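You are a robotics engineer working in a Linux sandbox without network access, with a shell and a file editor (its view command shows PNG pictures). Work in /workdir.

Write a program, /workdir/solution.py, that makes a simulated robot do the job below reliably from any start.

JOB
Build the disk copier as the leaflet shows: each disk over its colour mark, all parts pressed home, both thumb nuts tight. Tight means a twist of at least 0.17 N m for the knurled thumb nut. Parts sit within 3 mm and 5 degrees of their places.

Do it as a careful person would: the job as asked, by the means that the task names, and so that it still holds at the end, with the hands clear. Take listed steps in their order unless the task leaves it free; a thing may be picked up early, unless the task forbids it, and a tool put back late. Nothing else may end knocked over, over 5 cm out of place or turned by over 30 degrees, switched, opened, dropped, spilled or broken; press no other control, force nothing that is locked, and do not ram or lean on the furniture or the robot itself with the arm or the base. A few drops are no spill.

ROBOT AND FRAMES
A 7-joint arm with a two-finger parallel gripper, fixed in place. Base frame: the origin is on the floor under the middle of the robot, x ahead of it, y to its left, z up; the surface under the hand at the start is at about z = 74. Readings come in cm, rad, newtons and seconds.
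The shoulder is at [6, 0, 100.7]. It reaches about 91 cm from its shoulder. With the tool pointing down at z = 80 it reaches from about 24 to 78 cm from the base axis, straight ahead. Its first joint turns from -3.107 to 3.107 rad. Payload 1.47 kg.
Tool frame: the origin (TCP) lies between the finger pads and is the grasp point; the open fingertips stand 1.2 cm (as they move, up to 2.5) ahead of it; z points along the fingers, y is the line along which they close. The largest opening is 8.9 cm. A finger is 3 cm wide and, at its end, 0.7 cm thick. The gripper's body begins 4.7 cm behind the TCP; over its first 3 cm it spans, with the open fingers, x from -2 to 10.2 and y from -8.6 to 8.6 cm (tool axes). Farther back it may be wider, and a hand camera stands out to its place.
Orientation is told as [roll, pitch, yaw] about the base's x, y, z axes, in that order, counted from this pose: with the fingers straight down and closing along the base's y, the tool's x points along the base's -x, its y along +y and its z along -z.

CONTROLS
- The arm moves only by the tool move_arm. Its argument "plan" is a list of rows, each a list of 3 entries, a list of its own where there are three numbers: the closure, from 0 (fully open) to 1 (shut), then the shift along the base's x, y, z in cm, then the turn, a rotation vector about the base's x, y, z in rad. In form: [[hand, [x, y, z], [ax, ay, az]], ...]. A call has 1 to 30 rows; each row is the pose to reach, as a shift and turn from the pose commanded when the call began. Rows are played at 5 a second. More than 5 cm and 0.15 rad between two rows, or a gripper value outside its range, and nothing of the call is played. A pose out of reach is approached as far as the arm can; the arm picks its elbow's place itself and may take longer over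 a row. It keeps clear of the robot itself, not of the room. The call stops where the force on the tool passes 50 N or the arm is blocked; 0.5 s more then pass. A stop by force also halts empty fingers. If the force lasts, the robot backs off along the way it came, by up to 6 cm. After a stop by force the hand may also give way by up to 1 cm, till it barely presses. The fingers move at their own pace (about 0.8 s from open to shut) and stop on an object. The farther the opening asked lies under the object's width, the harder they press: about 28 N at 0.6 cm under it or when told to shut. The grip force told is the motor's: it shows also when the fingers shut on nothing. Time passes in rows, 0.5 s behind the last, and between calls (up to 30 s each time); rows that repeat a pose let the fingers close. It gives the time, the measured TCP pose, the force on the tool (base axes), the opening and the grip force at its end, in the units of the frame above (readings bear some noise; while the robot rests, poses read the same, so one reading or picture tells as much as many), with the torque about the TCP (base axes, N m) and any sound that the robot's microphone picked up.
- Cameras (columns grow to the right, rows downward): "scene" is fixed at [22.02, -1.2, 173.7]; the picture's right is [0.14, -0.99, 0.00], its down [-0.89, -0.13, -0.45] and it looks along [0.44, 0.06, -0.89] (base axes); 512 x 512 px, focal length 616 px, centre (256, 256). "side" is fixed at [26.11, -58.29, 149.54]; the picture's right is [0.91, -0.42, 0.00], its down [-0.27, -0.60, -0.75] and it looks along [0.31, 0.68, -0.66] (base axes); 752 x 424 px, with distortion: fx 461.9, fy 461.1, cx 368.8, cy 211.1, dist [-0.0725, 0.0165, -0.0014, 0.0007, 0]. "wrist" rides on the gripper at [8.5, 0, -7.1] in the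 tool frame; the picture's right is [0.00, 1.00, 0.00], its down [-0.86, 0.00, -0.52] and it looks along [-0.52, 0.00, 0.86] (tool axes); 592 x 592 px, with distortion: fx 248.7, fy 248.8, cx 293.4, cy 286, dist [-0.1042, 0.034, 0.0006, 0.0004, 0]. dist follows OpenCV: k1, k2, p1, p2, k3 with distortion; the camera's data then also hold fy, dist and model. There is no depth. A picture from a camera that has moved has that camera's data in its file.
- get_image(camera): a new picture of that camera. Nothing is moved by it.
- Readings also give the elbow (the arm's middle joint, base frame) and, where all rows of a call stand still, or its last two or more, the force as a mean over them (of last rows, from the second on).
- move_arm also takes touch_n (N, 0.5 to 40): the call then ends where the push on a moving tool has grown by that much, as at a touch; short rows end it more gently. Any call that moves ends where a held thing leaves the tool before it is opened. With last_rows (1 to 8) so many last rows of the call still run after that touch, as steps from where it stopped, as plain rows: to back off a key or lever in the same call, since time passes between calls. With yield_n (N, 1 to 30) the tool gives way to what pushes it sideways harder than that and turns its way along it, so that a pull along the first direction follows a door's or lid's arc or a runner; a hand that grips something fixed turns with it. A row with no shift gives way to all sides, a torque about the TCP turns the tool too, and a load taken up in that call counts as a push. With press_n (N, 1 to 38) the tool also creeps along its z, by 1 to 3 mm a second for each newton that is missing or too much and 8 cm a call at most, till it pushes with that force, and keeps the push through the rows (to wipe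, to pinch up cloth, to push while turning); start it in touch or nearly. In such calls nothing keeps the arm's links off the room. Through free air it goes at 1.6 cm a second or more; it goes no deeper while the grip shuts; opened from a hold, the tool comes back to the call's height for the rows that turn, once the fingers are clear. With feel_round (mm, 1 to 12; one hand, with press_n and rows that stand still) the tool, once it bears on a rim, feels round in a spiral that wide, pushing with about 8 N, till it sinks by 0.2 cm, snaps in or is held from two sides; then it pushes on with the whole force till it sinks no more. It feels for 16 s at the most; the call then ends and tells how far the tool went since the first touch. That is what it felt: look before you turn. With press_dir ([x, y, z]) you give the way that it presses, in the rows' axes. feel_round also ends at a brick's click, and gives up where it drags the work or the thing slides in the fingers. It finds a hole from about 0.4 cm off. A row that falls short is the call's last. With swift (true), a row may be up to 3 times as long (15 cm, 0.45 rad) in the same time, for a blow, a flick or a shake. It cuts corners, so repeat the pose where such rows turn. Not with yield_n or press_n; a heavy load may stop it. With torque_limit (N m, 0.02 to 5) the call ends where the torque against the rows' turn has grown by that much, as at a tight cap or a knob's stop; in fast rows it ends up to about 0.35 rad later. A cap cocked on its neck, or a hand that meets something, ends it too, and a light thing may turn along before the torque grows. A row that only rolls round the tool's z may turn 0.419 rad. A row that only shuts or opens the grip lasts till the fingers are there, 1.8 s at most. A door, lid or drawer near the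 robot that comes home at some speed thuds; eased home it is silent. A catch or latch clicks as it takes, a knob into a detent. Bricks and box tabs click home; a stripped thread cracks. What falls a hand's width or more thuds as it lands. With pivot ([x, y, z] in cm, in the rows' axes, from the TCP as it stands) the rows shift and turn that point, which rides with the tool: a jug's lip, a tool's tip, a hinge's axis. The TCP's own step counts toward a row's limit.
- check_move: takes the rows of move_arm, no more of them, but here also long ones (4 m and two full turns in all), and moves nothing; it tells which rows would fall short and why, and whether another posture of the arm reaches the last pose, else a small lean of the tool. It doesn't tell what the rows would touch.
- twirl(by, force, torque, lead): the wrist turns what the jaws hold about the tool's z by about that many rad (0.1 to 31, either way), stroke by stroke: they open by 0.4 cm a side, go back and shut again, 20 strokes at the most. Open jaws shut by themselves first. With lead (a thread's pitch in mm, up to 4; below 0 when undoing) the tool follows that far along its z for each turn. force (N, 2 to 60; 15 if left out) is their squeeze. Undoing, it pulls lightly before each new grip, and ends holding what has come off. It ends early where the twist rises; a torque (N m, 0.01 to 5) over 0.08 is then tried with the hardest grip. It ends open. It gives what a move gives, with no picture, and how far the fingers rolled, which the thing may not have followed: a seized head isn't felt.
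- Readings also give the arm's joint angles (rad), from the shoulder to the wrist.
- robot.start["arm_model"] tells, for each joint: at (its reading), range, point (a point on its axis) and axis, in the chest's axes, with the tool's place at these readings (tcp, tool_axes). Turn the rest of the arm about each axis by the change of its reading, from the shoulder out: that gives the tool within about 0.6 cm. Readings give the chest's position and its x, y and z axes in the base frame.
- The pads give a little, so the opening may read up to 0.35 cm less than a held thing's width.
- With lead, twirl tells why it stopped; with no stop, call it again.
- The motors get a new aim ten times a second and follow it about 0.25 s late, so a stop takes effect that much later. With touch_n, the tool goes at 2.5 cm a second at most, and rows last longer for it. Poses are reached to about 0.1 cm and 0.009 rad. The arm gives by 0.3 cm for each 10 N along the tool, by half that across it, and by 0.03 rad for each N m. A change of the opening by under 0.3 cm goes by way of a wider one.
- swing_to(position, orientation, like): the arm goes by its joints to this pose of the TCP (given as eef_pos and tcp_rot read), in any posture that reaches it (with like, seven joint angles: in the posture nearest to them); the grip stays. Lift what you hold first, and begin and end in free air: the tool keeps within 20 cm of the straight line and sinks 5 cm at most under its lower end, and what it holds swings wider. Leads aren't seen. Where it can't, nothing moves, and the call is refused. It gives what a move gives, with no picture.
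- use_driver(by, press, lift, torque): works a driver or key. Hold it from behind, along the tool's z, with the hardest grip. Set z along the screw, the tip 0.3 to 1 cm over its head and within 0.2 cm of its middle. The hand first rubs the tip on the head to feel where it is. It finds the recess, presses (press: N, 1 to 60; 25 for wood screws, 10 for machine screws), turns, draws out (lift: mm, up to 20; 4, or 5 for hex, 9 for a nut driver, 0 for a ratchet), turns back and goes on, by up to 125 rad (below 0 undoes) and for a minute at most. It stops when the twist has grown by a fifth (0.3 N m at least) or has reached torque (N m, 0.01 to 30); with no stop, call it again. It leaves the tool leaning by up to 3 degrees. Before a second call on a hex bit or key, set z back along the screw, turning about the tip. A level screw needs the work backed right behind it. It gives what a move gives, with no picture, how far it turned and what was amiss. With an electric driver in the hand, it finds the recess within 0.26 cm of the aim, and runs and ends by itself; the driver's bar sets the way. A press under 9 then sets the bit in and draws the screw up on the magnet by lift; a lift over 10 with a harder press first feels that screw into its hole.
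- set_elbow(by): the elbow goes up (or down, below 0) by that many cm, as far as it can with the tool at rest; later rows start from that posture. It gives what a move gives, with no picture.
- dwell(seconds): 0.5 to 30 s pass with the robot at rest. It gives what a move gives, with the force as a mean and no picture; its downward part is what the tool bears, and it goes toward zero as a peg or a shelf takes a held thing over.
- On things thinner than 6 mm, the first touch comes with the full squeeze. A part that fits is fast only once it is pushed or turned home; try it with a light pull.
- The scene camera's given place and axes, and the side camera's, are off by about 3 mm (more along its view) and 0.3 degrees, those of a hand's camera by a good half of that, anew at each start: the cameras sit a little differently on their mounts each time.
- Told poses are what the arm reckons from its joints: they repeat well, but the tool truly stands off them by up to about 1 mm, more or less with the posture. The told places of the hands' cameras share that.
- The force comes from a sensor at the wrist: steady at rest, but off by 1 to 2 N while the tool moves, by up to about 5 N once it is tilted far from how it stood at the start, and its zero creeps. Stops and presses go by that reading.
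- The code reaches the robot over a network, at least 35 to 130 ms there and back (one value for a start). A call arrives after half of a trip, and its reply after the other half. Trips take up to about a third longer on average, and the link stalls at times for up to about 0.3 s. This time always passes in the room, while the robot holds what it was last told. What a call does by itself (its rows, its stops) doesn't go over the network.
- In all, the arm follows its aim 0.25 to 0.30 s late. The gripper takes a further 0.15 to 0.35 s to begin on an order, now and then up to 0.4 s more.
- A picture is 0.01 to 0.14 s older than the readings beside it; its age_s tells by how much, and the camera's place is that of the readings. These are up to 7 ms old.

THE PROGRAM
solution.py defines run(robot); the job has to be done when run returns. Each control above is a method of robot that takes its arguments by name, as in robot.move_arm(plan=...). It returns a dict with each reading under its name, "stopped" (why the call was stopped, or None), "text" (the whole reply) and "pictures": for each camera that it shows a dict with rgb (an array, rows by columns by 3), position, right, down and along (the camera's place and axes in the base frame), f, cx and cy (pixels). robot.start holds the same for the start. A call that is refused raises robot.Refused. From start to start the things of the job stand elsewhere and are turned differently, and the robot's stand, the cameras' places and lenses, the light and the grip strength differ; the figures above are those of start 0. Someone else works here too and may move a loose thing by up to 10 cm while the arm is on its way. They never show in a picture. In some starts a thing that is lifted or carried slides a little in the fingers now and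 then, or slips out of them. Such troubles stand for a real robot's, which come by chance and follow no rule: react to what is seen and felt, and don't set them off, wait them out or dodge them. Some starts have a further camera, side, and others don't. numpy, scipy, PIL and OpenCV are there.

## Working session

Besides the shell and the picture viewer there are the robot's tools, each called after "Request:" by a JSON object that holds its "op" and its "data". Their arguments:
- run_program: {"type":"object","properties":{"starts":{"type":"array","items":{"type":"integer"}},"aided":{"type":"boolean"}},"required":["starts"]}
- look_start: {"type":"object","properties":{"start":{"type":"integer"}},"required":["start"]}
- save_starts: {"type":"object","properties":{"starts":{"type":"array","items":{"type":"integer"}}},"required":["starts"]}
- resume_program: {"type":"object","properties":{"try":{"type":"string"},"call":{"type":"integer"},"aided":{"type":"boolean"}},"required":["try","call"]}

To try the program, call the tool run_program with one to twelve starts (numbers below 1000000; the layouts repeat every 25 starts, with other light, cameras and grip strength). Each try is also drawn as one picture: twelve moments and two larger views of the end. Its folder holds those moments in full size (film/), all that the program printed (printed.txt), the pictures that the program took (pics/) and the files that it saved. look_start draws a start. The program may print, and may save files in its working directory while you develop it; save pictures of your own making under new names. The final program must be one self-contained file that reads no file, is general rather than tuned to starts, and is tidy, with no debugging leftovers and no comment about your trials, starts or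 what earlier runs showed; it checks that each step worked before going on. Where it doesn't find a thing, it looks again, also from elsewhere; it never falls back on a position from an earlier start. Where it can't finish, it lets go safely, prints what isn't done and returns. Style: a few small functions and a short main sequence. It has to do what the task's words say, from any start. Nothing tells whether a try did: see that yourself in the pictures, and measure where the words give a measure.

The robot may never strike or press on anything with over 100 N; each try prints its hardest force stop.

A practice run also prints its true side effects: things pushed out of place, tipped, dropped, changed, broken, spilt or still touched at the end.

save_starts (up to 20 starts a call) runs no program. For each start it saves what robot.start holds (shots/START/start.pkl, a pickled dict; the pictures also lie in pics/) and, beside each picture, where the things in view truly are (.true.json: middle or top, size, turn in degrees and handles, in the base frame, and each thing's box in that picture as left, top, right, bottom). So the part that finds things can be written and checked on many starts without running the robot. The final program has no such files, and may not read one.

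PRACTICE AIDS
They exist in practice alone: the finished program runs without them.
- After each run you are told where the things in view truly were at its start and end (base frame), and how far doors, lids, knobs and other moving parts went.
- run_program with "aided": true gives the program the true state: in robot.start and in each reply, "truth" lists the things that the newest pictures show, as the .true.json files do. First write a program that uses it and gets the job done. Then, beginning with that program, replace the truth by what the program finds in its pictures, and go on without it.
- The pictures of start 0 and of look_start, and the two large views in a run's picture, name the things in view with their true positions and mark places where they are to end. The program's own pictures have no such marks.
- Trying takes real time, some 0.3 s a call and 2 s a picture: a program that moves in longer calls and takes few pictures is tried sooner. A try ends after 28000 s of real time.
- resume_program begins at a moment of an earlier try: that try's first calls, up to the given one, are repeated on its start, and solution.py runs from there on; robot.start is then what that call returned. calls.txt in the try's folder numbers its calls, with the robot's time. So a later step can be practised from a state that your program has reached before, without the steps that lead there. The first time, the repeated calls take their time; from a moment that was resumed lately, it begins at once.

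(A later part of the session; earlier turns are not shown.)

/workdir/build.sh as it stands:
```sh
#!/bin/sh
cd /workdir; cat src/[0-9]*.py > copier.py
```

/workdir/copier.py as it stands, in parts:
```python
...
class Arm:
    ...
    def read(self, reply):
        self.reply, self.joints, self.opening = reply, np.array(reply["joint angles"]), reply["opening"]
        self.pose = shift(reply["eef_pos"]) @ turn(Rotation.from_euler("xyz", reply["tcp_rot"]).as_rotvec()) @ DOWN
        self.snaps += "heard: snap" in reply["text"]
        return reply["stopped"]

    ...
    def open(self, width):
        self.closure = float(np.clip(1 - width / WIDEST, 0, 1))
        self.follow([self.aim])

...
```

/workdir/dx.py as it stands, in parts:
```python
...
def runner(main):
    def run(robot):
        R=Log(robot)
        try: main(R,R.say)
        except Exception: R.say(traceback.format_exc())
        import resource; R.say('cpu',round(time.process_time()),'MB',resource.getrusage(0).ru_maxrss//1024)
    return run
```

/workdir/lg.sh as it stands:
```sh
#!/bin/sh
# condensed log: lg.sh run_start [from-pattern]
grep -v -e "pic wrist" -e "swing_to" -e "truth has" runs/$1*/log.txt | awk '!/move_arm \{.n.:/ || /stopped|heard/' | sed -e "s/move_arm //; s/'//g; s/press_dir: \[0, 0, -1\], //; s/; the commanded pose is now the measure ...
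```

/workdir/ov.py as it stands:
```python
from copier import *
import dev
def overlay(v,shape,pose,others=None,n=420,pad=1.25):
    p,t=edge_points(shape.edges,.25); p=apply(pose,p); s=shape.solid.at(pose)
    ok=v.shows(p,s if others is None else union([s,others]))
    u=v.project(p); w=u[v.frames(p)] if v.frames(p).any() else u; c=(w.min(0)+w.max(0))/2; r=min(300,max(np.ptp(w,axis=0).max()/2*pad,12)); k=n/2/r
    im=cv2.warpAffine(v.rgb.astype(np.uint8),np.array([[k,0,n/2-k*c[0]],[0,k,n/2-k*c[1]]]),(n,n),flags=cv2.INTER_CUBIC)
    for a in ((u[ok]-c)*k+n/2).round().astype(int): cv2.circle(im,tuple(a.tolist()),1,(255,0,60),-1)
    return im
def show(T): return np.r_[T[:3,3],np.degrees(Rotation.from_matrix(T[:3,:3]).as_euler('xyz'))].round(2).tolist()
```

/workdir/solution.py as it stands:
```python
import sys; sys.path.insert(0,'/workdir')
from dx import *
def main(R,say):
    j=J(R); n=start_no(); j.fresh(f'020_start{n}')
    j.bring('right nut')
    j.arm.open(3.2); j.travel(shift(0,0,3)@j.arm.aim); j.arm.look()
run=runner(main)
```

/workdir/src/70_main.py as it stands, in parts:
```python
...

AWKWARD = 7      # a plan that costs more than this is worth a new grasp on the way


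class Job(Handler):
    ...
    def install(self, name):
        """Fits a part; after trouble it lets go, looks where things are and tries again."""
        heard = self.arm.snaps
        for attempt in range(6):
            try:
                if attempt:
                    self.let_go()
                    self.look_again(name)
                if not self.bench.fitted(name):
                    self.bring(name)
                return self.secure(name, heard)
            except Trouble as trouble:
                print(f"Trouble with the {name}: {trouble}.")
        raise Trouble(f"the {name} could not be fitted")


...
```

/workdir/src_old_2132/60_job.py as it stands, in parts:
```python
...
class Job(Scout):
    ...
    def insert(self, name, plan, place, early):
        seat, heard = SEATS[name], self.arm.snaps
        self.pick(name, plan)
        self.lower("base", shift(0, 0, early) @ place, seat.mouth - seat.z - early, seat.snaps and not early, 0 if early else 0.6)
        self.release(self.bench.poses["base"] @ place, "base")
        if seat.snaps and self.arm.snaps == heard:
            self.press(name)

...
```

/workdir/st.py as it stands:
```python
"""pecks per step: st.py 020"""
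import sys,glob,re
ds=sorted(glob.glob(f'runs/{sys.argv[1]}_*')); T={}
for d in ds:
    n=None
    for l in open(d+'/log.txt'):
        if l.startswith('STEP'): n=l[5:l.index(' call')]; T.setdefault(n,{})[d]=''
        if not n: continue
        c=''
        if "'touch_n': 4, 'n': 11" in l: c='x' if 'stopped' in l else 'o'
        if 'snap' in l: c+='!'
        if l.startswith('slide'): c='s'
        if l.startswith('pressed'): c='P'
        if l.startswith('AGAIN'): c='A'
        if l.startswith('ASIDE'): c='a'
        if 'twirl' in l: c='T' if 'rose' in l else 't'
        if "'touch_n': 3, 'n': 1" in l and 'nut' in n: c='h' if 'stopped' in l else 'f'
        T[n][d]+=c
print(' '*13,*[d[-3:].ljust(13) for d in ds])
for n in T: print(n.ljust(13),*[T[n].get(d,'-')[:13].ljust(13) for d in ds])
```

View /workdir/runs/020_start300/film.png

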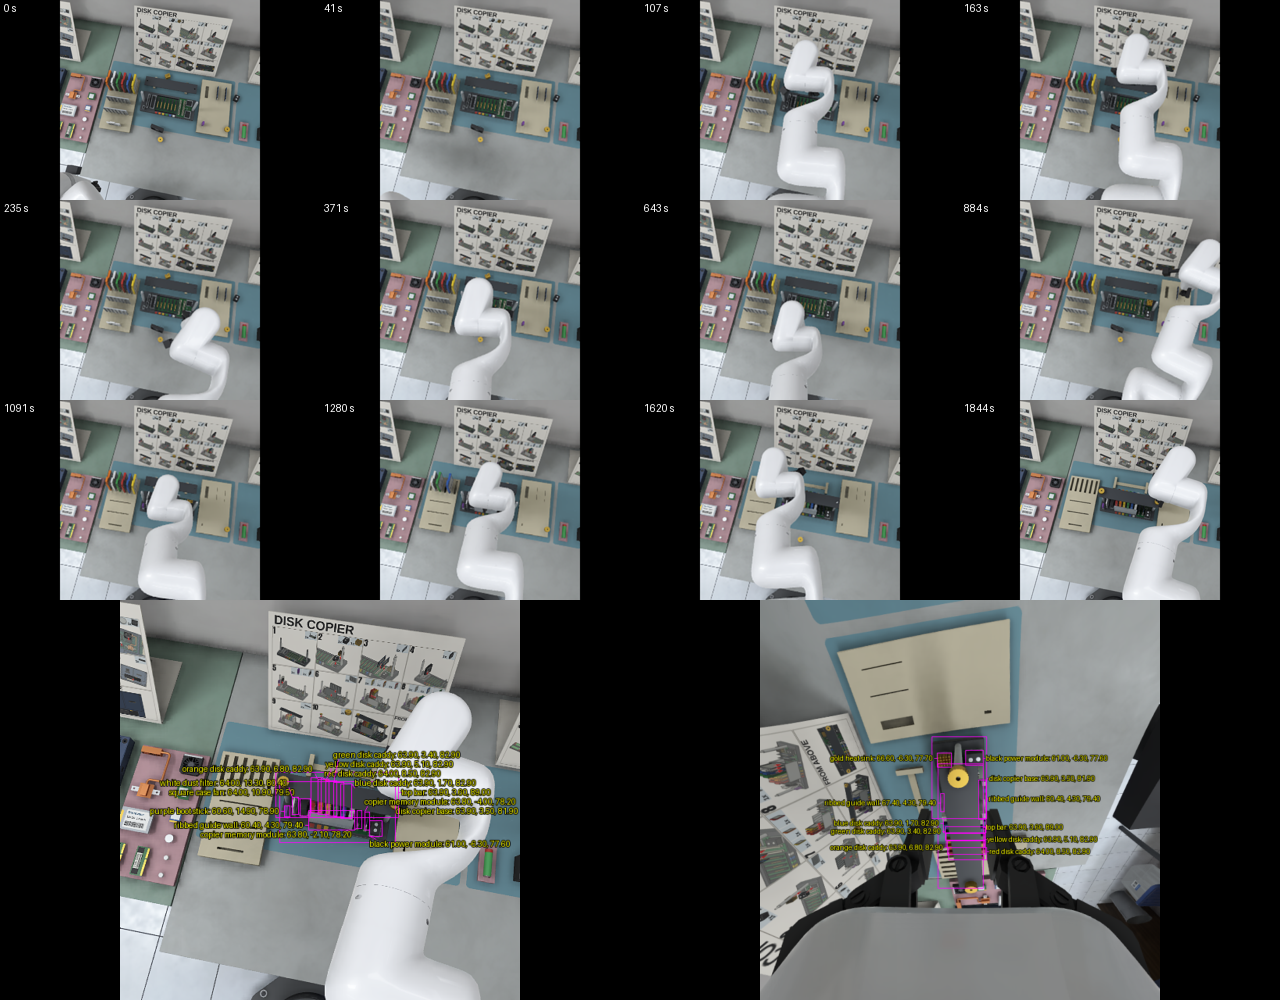

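```bash
cd /workdir && python st.py 020; cat runs/020_start300/printed.txt | tail -30
```

```text
              300           305           306           309           311           315           316           317          
power module  x!            sx!           aax!          Ax!           asAx!         ax!           x!            sx!          
heat sink     aaAax!        ax!           aax!          x!            x!            x!            x!            x!           
outer memory  x!            x!            x!            x!            x!            x!            x!            x!           
inner memory  x!            x!            x!            x!            x!            x!            x!            x!           
fan           xxsxxo        so            o             so            xxsxxxo       o             sx            o            
boot stick    sx!           x!            x!            sx!           x!            x!            x!            sx!          
dust filter   o             o             o             o             o             o             o             so           
back wall     o             o             o             o             soxso         o             o             xxsxo        
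front wall    o             o             o             o             o             o             o             o            
red disk      xxsxxxxxxxxxx xxsxxxxxxxxxx o!            o!            xxsxxxo!      xxsxxxxo!     o!            xxsxxxxxxxxxx
orange disk   o!P           -             o!P           so!P          o!P           o!P           o!P           -            
yellow disk   o!            -             o!            o!            Ao!           o!            Ao!           -            
green disk    o!            -             o!            o!            so!           o!            o!            -            
blue disk     o!            -             o!            o!            so!           o!            o!            -            
white disk    o!            -             o!            o!            o!            o!            o!            -            
top bar       o             -             o             ao            o             aao           aAao          -            
left nut      httTT         -             Afffffffhtttt ahAhttTT      httTT         shttTT        htttttATT     -            
right nut     httTT         -             -             httTt         Ahttttt       AhttTT        httTT         -            
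Looking again: the base was not found.
Looking again: the base does not show clearly.
Trouble with the heat sink: the fingers did not get the heat sink.
The copier is built, and both nuts are tight.
```

```bash
cd /workdir && python - <<'EOF'
p='src/70_main.py'; s=open(p).read()
s=s.replace("AWKWARD = 7      # a plan that costs more than this is worth a new grasp on the way\n","AWKWARD = 7      # a plan that costs more than this is worth a new grasp on the way\nATTEMPTS = 6\n").replace("for attempt in range(6):","for attempt in range(ATTEMPTS):")
open(p,'w').write(s)
EOF
./build.sh; cat > full.py <<'EOF'
import sys; sys.path.insert(0,'/workdir')
from dx import *
def main(R,say):
    copier.Job=J; copier.ATTEMPTS=3; copier.run(R)
run=runner(main)
EOF
cp full.py solution.py
```

```text
(no output)
```

Request:
{"op": "run_program", "data": {"starts": [326,327,328,333,335,343,346,348], "aided": true}}

```text
start 326: the program ran to its end; ended at 3128 s after 1207 calls; force stops 0; side effects: none; picture: runs/023_start326/film.png
truly, at the start (base frame, cm): disk copier base middle [44.3, -4.9, 81.9], turned -46.0 degrees; ribbed guide wall middle [62.7, 17.5, 78.8], turned -89.0 degrees; ribbed guide wall middle [57.2, 17.4, 78.8], turned -89.0 degrees; square case fan middle [39.9, -29.3, 77.0], turned 88.0 degrees; white dust filter middle [51.5, 17.3, 78.3], turned 1.0 degrees; top bar middle [63.0, -6.5, 75.5], turned -82.0 degrees; copier memory module middle [69.3, -30.0, 76.3], turned -90.0 degrees; copier memory module middle [69.3, -34.0, 76.3], turned -90.0 degrees; gold heat sink middle [69.6, -16.8, 75.2], turned -60.0 degrees; black power module middle [52.1, -32.6, 76.7], turned -123.0 degrees; purple boot stick middle [52.8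, -24.6, 77.2], turned -90.0 degrees; red disk caddy middle [71.5, 16.4, 80.1], turned -89.0 degrees; orange disk caddy middle [71.4, 23.6, 80.1], turned -89.0 degrees; yellow disk caddy middle [71.6, 11.6, 80.1], turned -89.0 degrees; green disk caddy middle [71.5, 18.8, 80.1], turned -89.0 degrees; blue disk caddy middle [71.5, 14.0, 80.1], turned -89.0 degrees
truly, at the end (base frame, cm): disk copier base middle [44.3, -4.9, 81.9], turned -46.0 degrees; ribbed guide wall middle [46.3, -1.9, 79.4], turned -46.0 degrees; ribbed guide wall middle [41.3, -6.8, 79.4], turned 134.0 degrees; square case fan middle [39.2, 0.4, 79.5], turned 134.0 degrees; white dust filter middle [37.5, 2.1, 80.4], turned -46.0 degrees; top bar middle [44.3, -4.9, 89.0], turned 134.0 degrees; copier memory module middle [48.2, -8.9, 78.2], turned -46.0 degrees; copier memory module middle [49.5, -10.3, 78.2], turned -46.0 degrees; gold heat sink middle [53.2, -10.0, 77.7], turned 134.0 degrees; black power module middle [49.1, -13.9, 77.6], turned -46.0 degrees; purple boot stick middle [34.0, 0.8, 78.9], turned -46.0 degrees; red disk caddy middle [40.8, -1.3, 82.9], turned -46.0 degrees; orange disk caddy middle [42.0, -2.6, 82.9], turned -46.0 degrees; yellow disk caddy middle [43.2, -3.8, 82.9], turned -46.0 degrees; green disk caddy middle [44.4, -5.0, 82.9], turned -46.0 degrees; blue disk caddy middle [45.6, -6.2, 82.9], turned -46.0 degrees
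/workdir/copier.py:1487: UserWarning: Gimbal lock detected. Setting third angle to zero since it is not possible to uniquely determine all angles.
  plan = self.plan(name, grasps_of(name), shift(0, 0, sag) @ goals, drawbacks, 3)
Trouble with the orange disk: it slipped out of the fingers.
Trouble with the orange disk: the orange disk was not found.
Trouble with the left nut: the left nut is not where it was.
The copier is built, and both nuts are tight.

start 327: the program ran to its end; ended at 1616 s after 613 calls; force stops 0; side effects: none; picture: runs/023_start327/film.png
truly, at the start (base frame, cm): disk copier base middle [43.4, -10.6, 81.9], turned -180.0 degrees; ribbed guide wall middle [61.5, 11.9, 78.8], turned -94.0 degrees; ribbed guide wall middle [56.0, 12.2, 78.8], turned -94.0 degrees; square case fan middle [42.2, -22.0, 77.0], turned 77.0 degrees; white dust filter middle [50.3, 12.6, 78.3], turned -4.0 degrees; top bar middle [65.5, -11.3, 75.5], turned -85.0 degrees; copier memory module middle [69.3, -35.0, 76.3], turned -90.0 degrees; copier memory module middle [69.3, -39.0, 76.3], turned -90.0 degrees; gold heat sink middle [57.0, -46.7, 75.2], turned -7.0 degrees; black power module middle [64.5, -6.7, 76.7], turned 171.0 degrees; purple boot stick middle [52.8, -29.6, 77.2], turned -90.0 degrees; red disk caddy middle [70.2, 10.1, 80.1], turned -94.0 degrees; orange disk caddy middle [70.6, 17.3, 80.1], turned -94.0 degrees; yellow disk caddy middle [69.9, 5.3, 80.1], turned -94.0 degrees; green disk caddy middle [70.3, 12.5, 80.1], turned -94.0 degrees; blue disk caddy middle [70.0, 7.7, 80.1], turned -94.0 degrees
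truly, at the end (base frame, cm): disk copier base middle [43.4, -10.6, 81.9], turned -180.0 degrees; ribbed guide wall middle [44.1, -14.1, 79.4], turned -179.0 degrees; ribbed guide wall middle [44.1, -7.1, 79.4], turned 0.0 degrees; square case fan middle [50.8, -10.5, 79.5], turned -180.0 degrees; white dust filter middle [53.2, -10.5, 80.4], turned -179.0 degrees; top bar middle [43.3, -10.7, 89.0], turned -179.0 degrees; copier memory module middle [37.8, -10.6, 78.2], turned -179.0 degrees; copier memory module middle [35.9, -10.7, 78.2], turned -179.0 degrees; gold heat sink middle [33.6, -13.5, 77.7], turned -90.0 degrees; black power module middle [33.6, -7.9, 77.6], turned -180.0 degrees; purple boot stick middle [54.7, -7.1, 78.9], turned -180.0 degrees; red disk caddy middle [48.4, -10.6, 82.9], turned -179.0 degrees; orange disk caddy middle [46.7, -10.6, 82.9], turned -179.0 degrees; yellow disk caddy middle [45.0, -10.6, 82.9], turned -180.0 degrees; green disk caddy middle [43.3, -10.6, 82.9], turned -180.0 degrees; blue disk caddy middle [41.6, -10.6, 82.9], turned -180.0 degrees
/workdir/copier.py:1487: UserWarning: Gimbal lock detected. Setting third angle to zero since it is not possible to uniquely determine all angles.
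  plan = self.plan(name, grasps_of(name), shift(0, 0, sag) @ goals, drawbacks, 3)
The copier is built, and both nuts are tight.

start 328: the program ran to its end; ended at 2671 s after 1009 calls; force stops 0; side effects: none; picture: runs/023_start328/film.png
truly, at the start (base frame, cm): disk copier base middle [46.6, -2.4, 81.9], turned -2.0 degrees; ribbed guide wall middle [62.7, 21.2, 78.8], turned -89.0 degrees; ribbed guide wall middle [57.2, 21.2, 78.8], turned -89.0 degrees; square case fan middle [63.0, -45.2, 77.0], turned -64.0 degrees; white dust filter middle [51.5, 21.1, 78.3], turned 1.0 degrees; top bar middle [71.2, -1.4, 75.5], turned -94.0 degrees; copier memory module middle [69.3, -25.0, 76.3], turned -91.0 degrees; copier memory module middle [69.3, -29.0, 76.3], turned -91.0 degrees; gold heat sink middle [77.6, -26.1, 75.0], turned 21.0 degrees; black power module middle [60.4, -14.9, 75.5], turned 26.0 degrees; purple boot stick middle [52.9, -19.3, 77.2], turned -91.0 degrees; red disk caddy middle [71.5, 20.1, 80.1], turned -89.0 degrees; orange disk caddy middle [71.4, 27.3, 80.1], turned -89.0 degrees; yellow disk caddy middle [71.5, 15.3, 80.1], turned -89.0 degrees; green disk caddy middle [71.4, 22.5, 80.1], turned -89.0 degrees; blue disk caddy middle [71.5, 17.7, 80.1], turned -89.0 degrees
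truly, at the end (base frame, cm): disk copier base middle [46.6, -2.4, 81.9], turned -2.0 degrees; ribbed guide wall middle [46.0, 1.2, 79.4], turned -2.0 degrees; ribbed guide wall middle [45.8, -5.9, 79.4], turned 178.0 degrees; square case fan middle [39.2, -2.1, 79.5], turned 178.0 degrees; white dust filter middle [36.9, -2.0, 80.4], turned -2.0 degrees; top bar middle [46.7, -2.3, 89.0], turned -2.0 degrees; copier memory module middle [52.2, -2.6, 78.2], turned -2.0 degrees; copier memory module middle [54.1, -2.6, 78.2], turned -2.0 degrees; gold heat sink middle [56.5, 0.1, 77.7], turned -92.0 degrees; black power module middle [56.3, -5.5, 77.6], turned 178.0 degrees; purple boot stick middle [35.2, -5.4, 78.9], turned -2.0 degrees; red disk caddy middle [41.6, -2.2, 82.9], turned -2.0 degrees; orange disk caddy middle [43.3, -2.3, 82.9], turned -2.0 degrees; yellow disk caddy middle [45.0, -2.3, 82.9], turned -2.0 degrees; green disk caddy middle [46.7, -2.4, 82.9], turned -2.0 degrees; blue disk caddy middle [48.4, -2.4, 82.9], turned -2.0 degrees
Looking again: the fan was not found.
Trouble with the right nut: the right nut is not where it was.
The copier is built, and both nuts are tight.

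start 333: the program ran to its end; ended at 1978 s after 761 calls; force stops 0; side effects: none; picture: runs/023_start333/film.png
truly, at the start (base frame, cm): disk copier base middle [36.5, 11.8, 81.9], turned -173.0 degrees; ribbed guide wall middle [62.5, 27.6, 78.8], turned -90.0 degrees; ribbed guide wall middle [57.0, 27.6, 78.8], turned -90.0 degrees; square case fan middle [49.3, -0.6, 77.0], turned -40.0 degrees; white dust filter middle [51.3, 27.6, 78.3], turned 0.0 degrees; top bar middle [68.4, 2.2, 75.5], turned -94.0 degrees; copier memory module middle [62.5, -23.0, 76.3], turned -92.0 degrees; copier memory module middle [62.4, -27.0, 76.3], turned -92.0 degrees; gold heat sink middle [63.8, 14.1, 75.2], turned -45.0 degrees; black power module middle [61.6, 4.4, 74.9], turned 80.0 degrees; purple boot stick middle [46.2, -16.9, 77.2], turned -92.0 degrees; red disk caddy middle [71.3, 26.4, 80.1], turned -90.0 degrees; orange disk caddy middle [71.3, 33.6, 80.1], turned -90.0 degrees; yellow disk caddy middle [71.3, 21.6, 80.1], turned -90.0 degrees; green disk caddy middle [71.3, 28.8, 80.1], turned -90.0 degrees; blue disk caddy middle [71.3, 24.0, 80.1], turned -90.0 degrees
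truly, at the end (base frame, cm): disk copier base middle [36.5, 11.8, 81.9], turned -173.0 degrees; ribbed guide wall middle [37.7, 8.4, 79.4], turned -173.0 degrees; ribbed guide wall middle [36.9, 15.4, 79.4], turned 7.0 degrees; square case fan middle [43.9, 12.6, 79.5], turned -173.0 degrees; white dust filter middle [46.2, 12.9, 80.4], turned -173.0 degrees; top bar middle [36.6, 11.7, 89.0], turned -173.0 degrees; copier memory module middle [31.0, 11.1, 78.2], turned -173.0 degrees; copier memory module middle [29.1, 10.9, 78.2], turned -173.0 degrees; gold heat sink middle [27.1, 7.8, 77.7], turned 7.0 degrees; black power module middle [26.5, 13.4, 77.6], turned 7.0 degrees; purple boot stick middle [47.4, 16.5, 78.9], turned -173.0 degrees; red disk caddy middle [41.5, 12.4, 82.9], turned -173.0 degrees; orange disk caddy middle [39.8, 12.2, 82.9], turned -173.0 degrees; yellow disk caddy middle [38.1, 12.0, 82.9], turned -173.0 degrees; green disk caddy middle [36.4, 11.8, 82.9], turned -173.0 degrees; blue disk caddy middle [34.8, 11.6, 82.9], turned -173.0 degrees
Trouble with the back wall: the back wall does not go in.
The copier is built, and both nuts are tight.

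start 335: the program ran to its end; ended at 2095 s after 786 calls; force stops 0; side effects: none; picture: runs/023_start335/film.png
truly, at the start (base frame, cm): disk copier base middle [43.7, 5.8, 81.9], turned 4.0 degrees; ribbed guide wall middle [62.5, 22.6, 78.8], turned -90.0 degrees; ribbed guide wall middle [57.0, 22.6, 78.8], turned -90.0 degrees; square case fan middle [44.7, -7.8, 77.0], turned -78.0 degrees; white dust filter middle [51.3, 22.6, 78.3], turned 0.0 degrees; top bar middle [65.4, -1.0, 75.5], turned -85.0 degrees; copier memory module middle [64.3, -25.2, 76.3], turned -91.0 degrees; copier memory module middle [64.2, -29.2, 76.3], turned -91.0 degrees; gold heat sink middle [46.7, -35.6, 75.0], turned 63.0 degrees; black power module middle [70.7, -5.2, 75.1], turned 7.0 degrees; purple boot stick middle [47.9, -19.3, 77.2], turned -91.0 degrees; red disk caddy middle [71.3, 21.4, 80.1], turned -90.0 degrees; orange disk caddy middle [71.3, 28.6, 80.1], turned -90.0 degrees; yellow disk caddy middle [71.3, 16.6, 80.1], turned -90.0 degrees; green disk caddy middle [71.3, 23.8, 80.1], turned -90.0 degrees; blue disk caddy middle [71.3, 19.0, 80.1], turned -90.0 degrees
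truly, at the end (base frame, cm): disk copier base middle [43.7, 5.8, 81.9], turned 4.0 degrees; ribbed guide wall middle [42.7, 9.3, 79.4], turned 4.0 degrees; ribbed guide wall middle [43.2, 2.3, 79.4], turned -176.0 degrees; square case fan middle [36.4, 5.3, 79.5], turned -176.0 degrees; white dust filter middle [34.0, 5.1, 80.4], turned 4.0 degrees; top bar middle [43.8, 5.8, 89.0], turned 4.0 degrees; copier memory module middle [49.3, 6.2, 78.2], turned 4.0 degrees; copier memory module middle [51.2, 6.4, 78.2], turned 4.0 degrees; gold heat sink middle [53.3, 9.3, 77.7], turned 94.0 degrees; black power module middle [53.7, 3.7, 77.6], turned -176.0 degrees; purple boot stick middle [32.7, 1.6, 78.9], turned 5.0 degrees; red disk caddy middle [38.8, 5.5, 82.9], turned 4.0 degrees; orange disk caddy middle [40.5, 5.6, 82.9], turned 4.0 degrees; yellow disk caddy middle [42.2, 5.7, 82.9], turned 4.0 degrees; green disk caddy middle [43.8, 5.8, 82.9], turned 4.0 degrees; blue disk caddy middle [45.5, 5.9, 82.9], turned 4.0 degrees
/workdir/copier.py:1487: UserWarning: Gimbal lock detected. Setting third angle to zero since it is not possible to uniquely determine all angles.
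  plan = self.plan(name, grasps_of(name), shift(0, 0, sag) @ goals, drawbacks, 3)
Trouble with the power module: the power module is not where it was.
The copier is built, and both nuts are tight.

start 343: the program ran to its end; ended at 1789 s after 683 calls; force stops 0; side effects: none; picture: runs/023_start343/film.png
truly, at the start (base frame, cm): disk copier base middle [38.6, -5.1, 81.9], turned -7.0 degrees; ribbed guide wall middle [62.5, 22.6, 78.8], turned -90.0 degrees; ribbed guide wall middle [57.0, 22.6, 78.8], turned -90.0 degrees; square case fan middle [59.2, 2.2, 77.0], turned -93.0 degrees; white dust filter middle [51.3, 22.6, 78.3], turned 0.0 degrees; top bar middle [69.0, -0.3, 75.5], turned -88.0 degrees; copier memory module middle [69.1, -24.8, 76.3], turned -88.0 degrees; copier memory module middle [69.2, -28.8, 76.3], turned -88.0 degrees; gold heat sink middle [61.4, 8.8, 75.0], turned -70.0 degrees; black power module middle [68.2, -12.6, 76.7], turned 164.0 degrees; purple boot stick middle [52.4, -19.9, 77.2], turned -88.0 degrees; red disk caddy middle [71.3, 21.4, 80.1], turned -90.0 degrees; orange disk caddy middle [71.3, 28.6, 80.1], turned -90.0 degrees; yellow disk caddy middle [71.3, 16.6, 80.1], turned -90.0 degrees; green disk caddy middle [71.3, 23.8, 80.1], turned -90.0 degrees; blue disk caddy middle [71.3, 19.0, 80.1], turned -90.0 degrees
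truly, at the end (base frame, cm): disk copier base middle [38.6, -5.0, 81.9], turned -7.0 degrees; ribbed guide wall middle [38.3, -1.5, 79.4], turned -7.0 degrees; ribbed guide wall middle [37.4, -8.4, 79.4], turned 173.0 degrees; square case fan middle [31.3, -4.1, 79.5], turned -7.0 degrees; white dust filter middle [29.0, -3.9, 80.4], turned -7.0 degrees; top bar middle [38.6, -5.0, 89.0], turned 173.0 degrees; copier memory module middle [44.2, -5.7, 78.2], turned -7.0 degrees; copier memory module middle [46.1, -5.9, 78.2], turned -7.0 degrees; gold heat sink middle [48.7, -3.4, 77.7], turned -97.0 degrees; black power module middle [48.0, -9.0, 77.6], turned -7.0 degrees; purple boot stick middle [27.0, -7.1, 78.9], turned -7.0 degrees; red disk caddy middle [33.6, -4.4, 82.9], turned -7.0 degrees; orange disk caddy middle [35.3, -4.6, 82.9], turned -7.0 degrees; yellow disk caddy middle [37.0, -4.8, 82.9], turned -7.0 degrees; green disk caddy middle [38.7, -5.0, 82.9], turned -7.0 degrees; blue disk caddy middle [40.4, -5.3, 82.9], turned -7.0 degrees
Trouble with the top bar: it slipped out of the fingers.
The copier is built, and both nuts are tight.

start 346: the program ran to its end; ended at 2036 s after 801 calls; force stops 0; side effects: none; picture: runs/023_start346/film.png
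truly, at the start (base frame, cm): disk copier base middle [58.1, -1.2, 81.9], turned -89.0 degrees; ribbed guide wall middle [59.6, 22.5, 78.8], turned -88.0 degrees; ribbed guide wall middle [54.1, 22.3, 78.8], turned -88.0 degrees; square case fan middle [39.1, 5.0, 77.0], turned 158.0 degrees; white dust filter middle [48.4, 22.2, 78.3], turned 2.0 degrees; top bar middle [69.6, -0.5, 75.5], turned -92.0 degrees; copier memory module middle [69.1, -26.0, 76.3], turned -92.0 degrees; copier memory module middle [69.0, -30.0, 76.3], turned -92.0 degrees; gold heat sink middle [46.5, 9.1, 75.0], turned -13.0 degrees; black power module middle [70.8, -3.0, 76.7], turned -65.0 degrees; purple boot stick middle [52.7, -20.1, 77.2], turned -92.0 degrees; red disk caddy middle [68.4, 21.6, 80.1], turned -88.0 degrees; orange disk caddy middle [68.2, 28.8, 80.1], turned -88.0 degrees; yellow disk caddy middle [68.5, 16.8, 80.1], turned -88.0 degrees; green disk caddy middle [68.3, 24.0, 80.1], turned -88.0 degrees; blue disk caddy middle [68.5, 19.2, 80.1], turned -88.0 degrees
truly, at the end (base frame, cm): disk copier base middle [58.1, -1.2, 81.9], turned -89.0 degrees; ribbed guide wall middle [61.6, -0.3, 79.4], turned -89.0 degrees; ribbed guide wall middle [54.6, -0.5, 79.4], turned 91.0 degrees; square case fan middle [58.0, 6.3, 79.5], turned 91.0 degrees; white dust filter middle [58.0, 8.6, 80.4], turned 91.0 degrees; top bar middle [58.0, -1.2, 89.0], turned -89.0 degrees; copier memory module middle [58.2, -6.8, 78.2], turned -89.0 degrees; copier memory module middle [58.3, -8.7, 78.2], turned -89.0 degrees; gold heat sink middle [61.1, -10.9, 77.7], turned 91.0 degrees; black power module middle [55.5, -11.0, 77.6], turned 91.0 degrees; purple boot stick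 middle [54.5, 10.1, 78.9], turned -89.0 degrees; red disk caddy middle [58.0, 3.8, 82.9], turned -89.0 degrees; orange disk caddy middle [58.1, 2.1, 82.9], turned -89.0 degrees; yellow disk caddy middle [58.1, 0.4, 82.9], turned -89.0 degrees; green disk caddy middle [58.1, -1.3, 82.9], turned -89.0 degrees; blue disk caddy middle [58.2, -3.0, 82.9], turned -88.0 degrees
Trouble with the blue disk: it slipped out of the fingers.
Trouble with the top bar: it slipped out of the fingers.
The copier is built, and both nuts are tight.

start 348: the program ran to its end; ended at 1747 s after 653 calls; force stops 0; side effects: none; picture: runs/023_start348/film.png
truly, at the start (base frame, cm): disk copier base middle [57.7, -9.9, 81.9], turned -90.0 degrees; ribbed guide wall middle [62.5, 12.6, 78.8], turned -90.0 degrees; ribbed guide wall middle [57.0, 12.6, 78.8], turned -90.0 degrees; square case fan middle [46.8, -10.7, 77.0], turned -16.0 degrees; white dust filter middle [51.3, 12.6, 78.3], turned 0.0 degrees; top bar middle [69.6, -9.6, 75.5], turned -91.0 degrees; copier memory module middle [67.5, -33.9, 76.3], turned -89.0 degrees; copier memory module middle [67.6, -37.9, 76.3], turned -89.0 degrees; gold heat sink middle [46.8, -4.5, 75.0], turned 108.0 degrees; black power module middle [66.1, -47.4, 74.9], turned -28.0 degrees; purple boot stick middle [50.9, -28.7, 77.2], turned -89.0 degrees; red disk caddy middle [71.3, 11.4, 80.1], turned -90.0 degrees; orange disk caddy middle [71.3, 18.6, 80.1], turned -90.0 degrees; yellow disk caddy middle [71.3, 6.6, 80.1], turned -90.0 degrees; green disk caddy middle [71.3, 13.8, 80.1], turned -90.0 degrees; blue disk caddy middle [71.3, 9.0, 80.1], turned -90.0 degrees
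truly, at the end (base frame, cm): disk copier base middle [57.7, -9.9, 81.9], turned -90.0 degrees; ribbed guide wall middle [61.2, -9.1, 79.4], turned -90.0 degrees; ribbed guide wall middle [54.2, -9.1, 79.4], turned 90.0 degrees; square case fan middle [57.8, -2.5, 79.5], turned -91.0 degrees; white dust filter middle [57.8, -0.1, 80.4], turned -90.0 degrees; top bar middle [57.7, -9.9, 89.0], turned 89.0 degrees; copier memory module middle [57.7, -15.5, 78.2], turned -90.0 degrees; copier memory module middle [57.7, -17.4, 78.2], turned -90.0 degrees; gold heat sink middle [60.4, -19.7, 77.7], turned 90.0 degrees; black power module middle [54.8, -19.6, 77.6], turned -91.0 degrees; purple boot stick middle [54.4, 1.5, 78.9], turned -90.0 degrees; red disk caddy middle [57.8, -4.9, 82.9], turned -91.0 degrees; orange disk caddy middle [57.7, -6.6, 82.9], turned -91.0 degrees; yellow disk caddy middle [57.7, -8.3, 82.9], turned -90.0 degrees; green disk caddy middle [57.7, -10.0, 82.9], turned -90.0 degrees; blue disk caddy middle [57.7, -11.7, 82.9], turned -90.0 degrees
The copier is built, and both nuts are tight.
```

```bash
cd /workdir; python st.py 023; grep -h "^cpu" runs/023*/log.txt; grep -c "heard: pop" runs/023*/log.txt; grep -h -o "heard: [a-z ,]*" runs/023*/log.txt | sort | uniq -c
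```

```text
              326           327           328           333           335           343           346           348          
power module  x!            x!            asx!          x!            aAaax!        x!            x!            x!           
heat sink     aax!          aax!          ax!           ax!           x!            x!            x!            x!           
outer memory  x!            x!            x!            x!            x!            x!            x!            x!           
inner memory  x!            x!            x!            x!            x!            x!            x!            x!           
fan           o             o             o             o             o             xxso          o             o            
boot stick    x!            x!            x!            x!            x!            x!            x!            x!           
dust filter   o             o             o             xxso          o             o             o             o            
back wall     o             xxsxoP        o             xxsxxxxxxxxxx o             o             o             o            
front wall    o             o             o             xxsxxo        soxso         o             o             o            
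red disk      o!            xxso!         sxxso!        o!            xxso!         o!            o!            o!           
orange disk   AAo!          o!P           o!P           o!P           o!P           so!P          o!P           o!P          
yellow disk   o!            o!            o!            o!            o!            o!            o!            o!           
green disk    o!            o!            o!            o!            o!            o!            o!            o!           
blue disk     o!            o!            o!            o!            o!            o!            Asso!         o!           
white disk    o!            o!            o!            o!            o!            o!            so!           o!           
top bar       so            o             ao            o             o             Aso           Asxxsxxxxxo   o            
left nut      AhttTT        httTT         httTT         httTT         httTT         httTT         httTT         ahahhashahhtt
right nut     httTT         httTT         AahhttTT      httTT         ahhahahshttTT ahhttTT       httTT         ahhttTT      
cpu 553 MB 496
cpu 274 MB 493
cpu 469 MB 492
cpu 321 MB 491
cpu 435 MB 509
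cpu 332 MB 491
cpu 373 MB 492
cpu 329 MB 488
runs/023_start326/log.txt:0
runs/023_start327/log.txt:0
runs/023_start328/log.txt:0
runs/023_start333/log.txt:0
runs/023_start335/log.txt:0
runs/023_start343/log.txt:0
runs/023_start346/log.txt:0
runs/023_start348/log.txt:0
      9 heard: snap
     79 heard: snap stopped in row 
      2 heard: thud stopped in row 
```

```bash
cd /workdir && ./lg.sh 023_start326 | awk '/STEP orange/,/STEP yellow/' | cut -c1-260 | head -120
```

```text
STEP orange disk call 361
PLAN orange disk 6.45 7.0 [0.0,0.0,10.8,-0.0,-15.0,180.0] 1 cpu 2.4
refit rack [0.06,-0.07,0.0,-0.0,-0.0,-0.07] 0.96 92
refit orange disk [-0.03,0.0,0.0,0.03,-0.11,0.01] 0.72 119 T [0.02,-0.08,-0.06] yaw 0.2 tilt 0
refit rack [0.02,0.0,0.0,0.01,-0.0,-0.02] 0.9 169
refit orange disk [-0.0,0.0,-0.0,-0.07,-0.03,0.0] 0.71 221 T [0.01,-0.07,-0.06] yaw 0.2 tilt 0
  #369 {touch_n: 6,n: 7,d: [0.02,-0.01,-4.18]} [71.35,23.67,85.24] F [-0.4,0.2,-0.6] M [0.01,-0.07,0.0] o 7.79 0.0
  #372 {n: 17,d: [-29.4,-26.12,14.53]} [67.12,17.25,104.92] F [0.6,-0.7,0.2] M [0.05,0.03,0.02] o 0.0 20.4 J [0.204,0.599,-0.033,0.998,0.255,1.532,1.593] row 8: the held thing left the tool
PRINT Trouble with the orange disk: it slipped out of the fingers.
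AGAIN orange disk call 376
refit base [0.06,-0.01,-0.0,0.01,0.01,-0.11] 0.69 1348 T [-0.04,-0.02,-0.05] yaw -0.0 tilt 0
refit base [0.06,-0.01,-0.0,0.01,0.01,-0.12] 0.68 1348 T [-0.04,-0.02,-0.05] yaw -0.0 tilt 0
refit tray [-0.07,-0.03,-0.0,-0.01,-0.02,-0.01] 0.76 1804
refit tray [-0.07,-0.03,-0.0,-0.01,-0.01,-0.0] 0.76 1804
refit rack [-0.04,0.0,-0.0,0.0,0.04,0.08] 0.65 671
refit rack [-0.04,0.0,-0.0,0.0,0.04,0.09] 0.65 671
refit orange disk [-0.06,0.03,0.01,0.28,1.24,1.21] 0.41 787 T [29.72,25.24,-1.37] yaw -46.3 tilt 0
refit orange disk [0.35,-0.08,-0.68,0.2,1.87,-3.23] 0.43 791 T [0.52,-0.43,2.02] yaw 1.4 tilt 0
locate left nut [ 66.1 -25.5  76.4] 4 2.23 [66.15,-25.67,75.79,0.0,0.0,161.37] cpu 21.7
locate right nut [ 46.9 -36.9  74.7] 4 2.31 [46.94,-36.95,73.99,0.0,-0.0,173.05] cpu 21.3
locate orange disk [72.2 26.9 78.7] 4 1.03 [71.74,22.78,75.82,-0.02,-0.07,-90.95] T [0.06,-0.09,-0.05] yaw -0.0 tilt 0 cpu 12.1
locate orange disk [69.8 23.8 80.5] 4 1.21 [71.76,22.77,75.8,-0.0,-0.01,-90.83] T [0.04,-0.07,-0.03] yaw -0.2 tilt 0 cpu 14.5
locate orange disk [75.5 23.2 80.9] 4 0.51 [71.4,23.54,85.24,-28.21,49.97,-109.16] T [-0.89,3.7,-6.99] yaw 18.2 tilt 0 cpu 14.9
locate orange disk [71.2 21.9 82.6] 4 1.01 [71.76,22.77,75.74,0.07,0.07,-90.83] T [0.05,-0.06,0.03] yaw -0.2 tilt 0 cpu 14.1
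locate orange disk [78.7 23.8 81.6] 4 1.16 [70.71,22.18,76.21,-6.31,-3.48,-89.46] T [0.47,0.17,-0.4] yaw -1.5 tilt 0 cpu 12.8
PRINT Trouble with the orange disk: the orange disk was not found.
AGAIN orange disk call 717
refit base [0.0,0.02,0.0,0.0,-0.0,0.1] 0.67 1340 T [-0.05,-0.03,-0.05] yaw -0.1 tilt 0
refit base [0.0,0.02,0.0,0.0,-0.0,0.1] 0.67 1340 T [-0.05,-0.03,-0.05] yaw -0.1 tilt 0
refit tray [-0.0,0.01,-0.0,-0.02,-0.01,-0.03] 0.76 1769
refit tray [-0.0,0.01,-0.0,-0.02,-0.01,-0.02] 0.77 1768
refit rack [0.01,0.02,-0.0,-0.01,0.02,-0.11] 0.75 677
refit rack [0.01,0.02,-0.0,-0.01,0.02,-0.1] 0.75 677
refit orange disk [-0.1,0.0,-0.07,0.1,1.23,1.04] 0.42 799 T [29.75,25.21,-1.29] yaw -46.2 tilt 0
refit orange disk [0.26,0.14,-0.1,0.52,-0.08,2.77] 0.27 836 T [0.29,-0.69,1.44] yaw -4.5 tilt 0
locate left nut [ 66.2 -25.7  76.4] 4 2.27 [66.14,-25.65,75.8,0.0,-0.0,-172.99] cpu 14.9
locate right nut [ 47.  -36.9  75. ] 4 2.29 [46.94,-36.97,74.0,-0.0,-0.0,-126.41] cpu 16.1
locate orange disk [72.1 27.2 79.3] 4 0.88 [71.76,22.82,76.23,-0.01,0.22,-91.08] T [0.04,-0.1,-0.47] yaw 0.1 tilt 0 cpu 12.7
locate orange disk [75.7 23.  78.9] 4 1.02 [71.77,22.75,75.79,0.0,-0.01,-90.57] T [0.03,-0.05,-0.03] yaw -0.4 tilt 0 cpu 13.3
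locate orange disk [72.7 24.9 79.3] 4 1.32 [71.74,22.75,75.8,-0.01,-0.01,-90.63] T [0.06,-0.05,-0.03] yaw -0.4 tilt 0 cpu 14.2
PLAN orange disk 5.3 7.0 [0.8,0.0,10.9,0.0,0.0,0.0] 0 cpu 1.4
refit orange disk [-0.01,0.03,0.0,0.0,-0.0,-0.09] 0.81 241 T [0.03,-0.07,-0.04] yaw -0.3 tilt 0
refit orange disk [-0.01,-0.0,0.0,0.01,-0.01,-0.06] 0.81 482 T [0.04,-0.08,-0.04] yaw -0.2 tilt 0
  #913 {touch_n: 6,n: 7,d: [-0.0,0.01,-4.17]} [71.74,21.93,86.7] F [-0.8,0.3,-0.6] M [-0.04,-0.13,0.03] o 7.79 0.2
inhand same [0.8,0.8,0.81]  T [0.01,-0.08,-0.04] yaw 0.0 tilt 0
refit base [-0.01,0.01,-0.0,0.0,0.01,0.06] 0.77 207 T [-0.06,-0.04,-0.05] yaw -0.2 tilt 0
inhand same [0.79,0.79,0.79]  T [0.04,-0.1,0.01] yaw 0.0 tilt 0
refit base [-0.01,-0.0,-0.0,0.0,0.0,-0.01] 0.72 168 T [-0.05,-0.05,-0.05] yaw -0.2 tilt 0
  #920 {touch_n: 6,n: 3,d: [-0.01,0.0,0.0]} [42.67,-3.13,96.26] F [-0.5,0.3,-1.8] M [-0.05,-0.09,0.04] o 6.99 24.7
  #921 {touch_n: 4,n: 11,d: [0.0,0.0,-2.2]} [42.59,-3.13,94.05] F [-0.5,0.2,-1.4] M [-0.03,-0.09,0.03] o 6.99 24.8
  #922 {touch_n: 8,n: 16,d: [0.0,0.0,-5.33]} [42.69,-3.11,88.75] F [-0.6,0.5,-1.9] M [-0.07,-0.1,0.04] o 6.99 24.6
  #923 {touch_n: 12,n: 11,d: [0.0,0.0,-1.33]} [42.61,-3.11,87.99] F [-0.9,0.4,-0.3] M [-0.04,-0.05,0.04] o 6.99 24.7 heard: snap row 9: touch the 
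lowered [-0.02,-0.03,-0.03,-0.02,0.07,-0.2]
STEP yellow disk call 925
```

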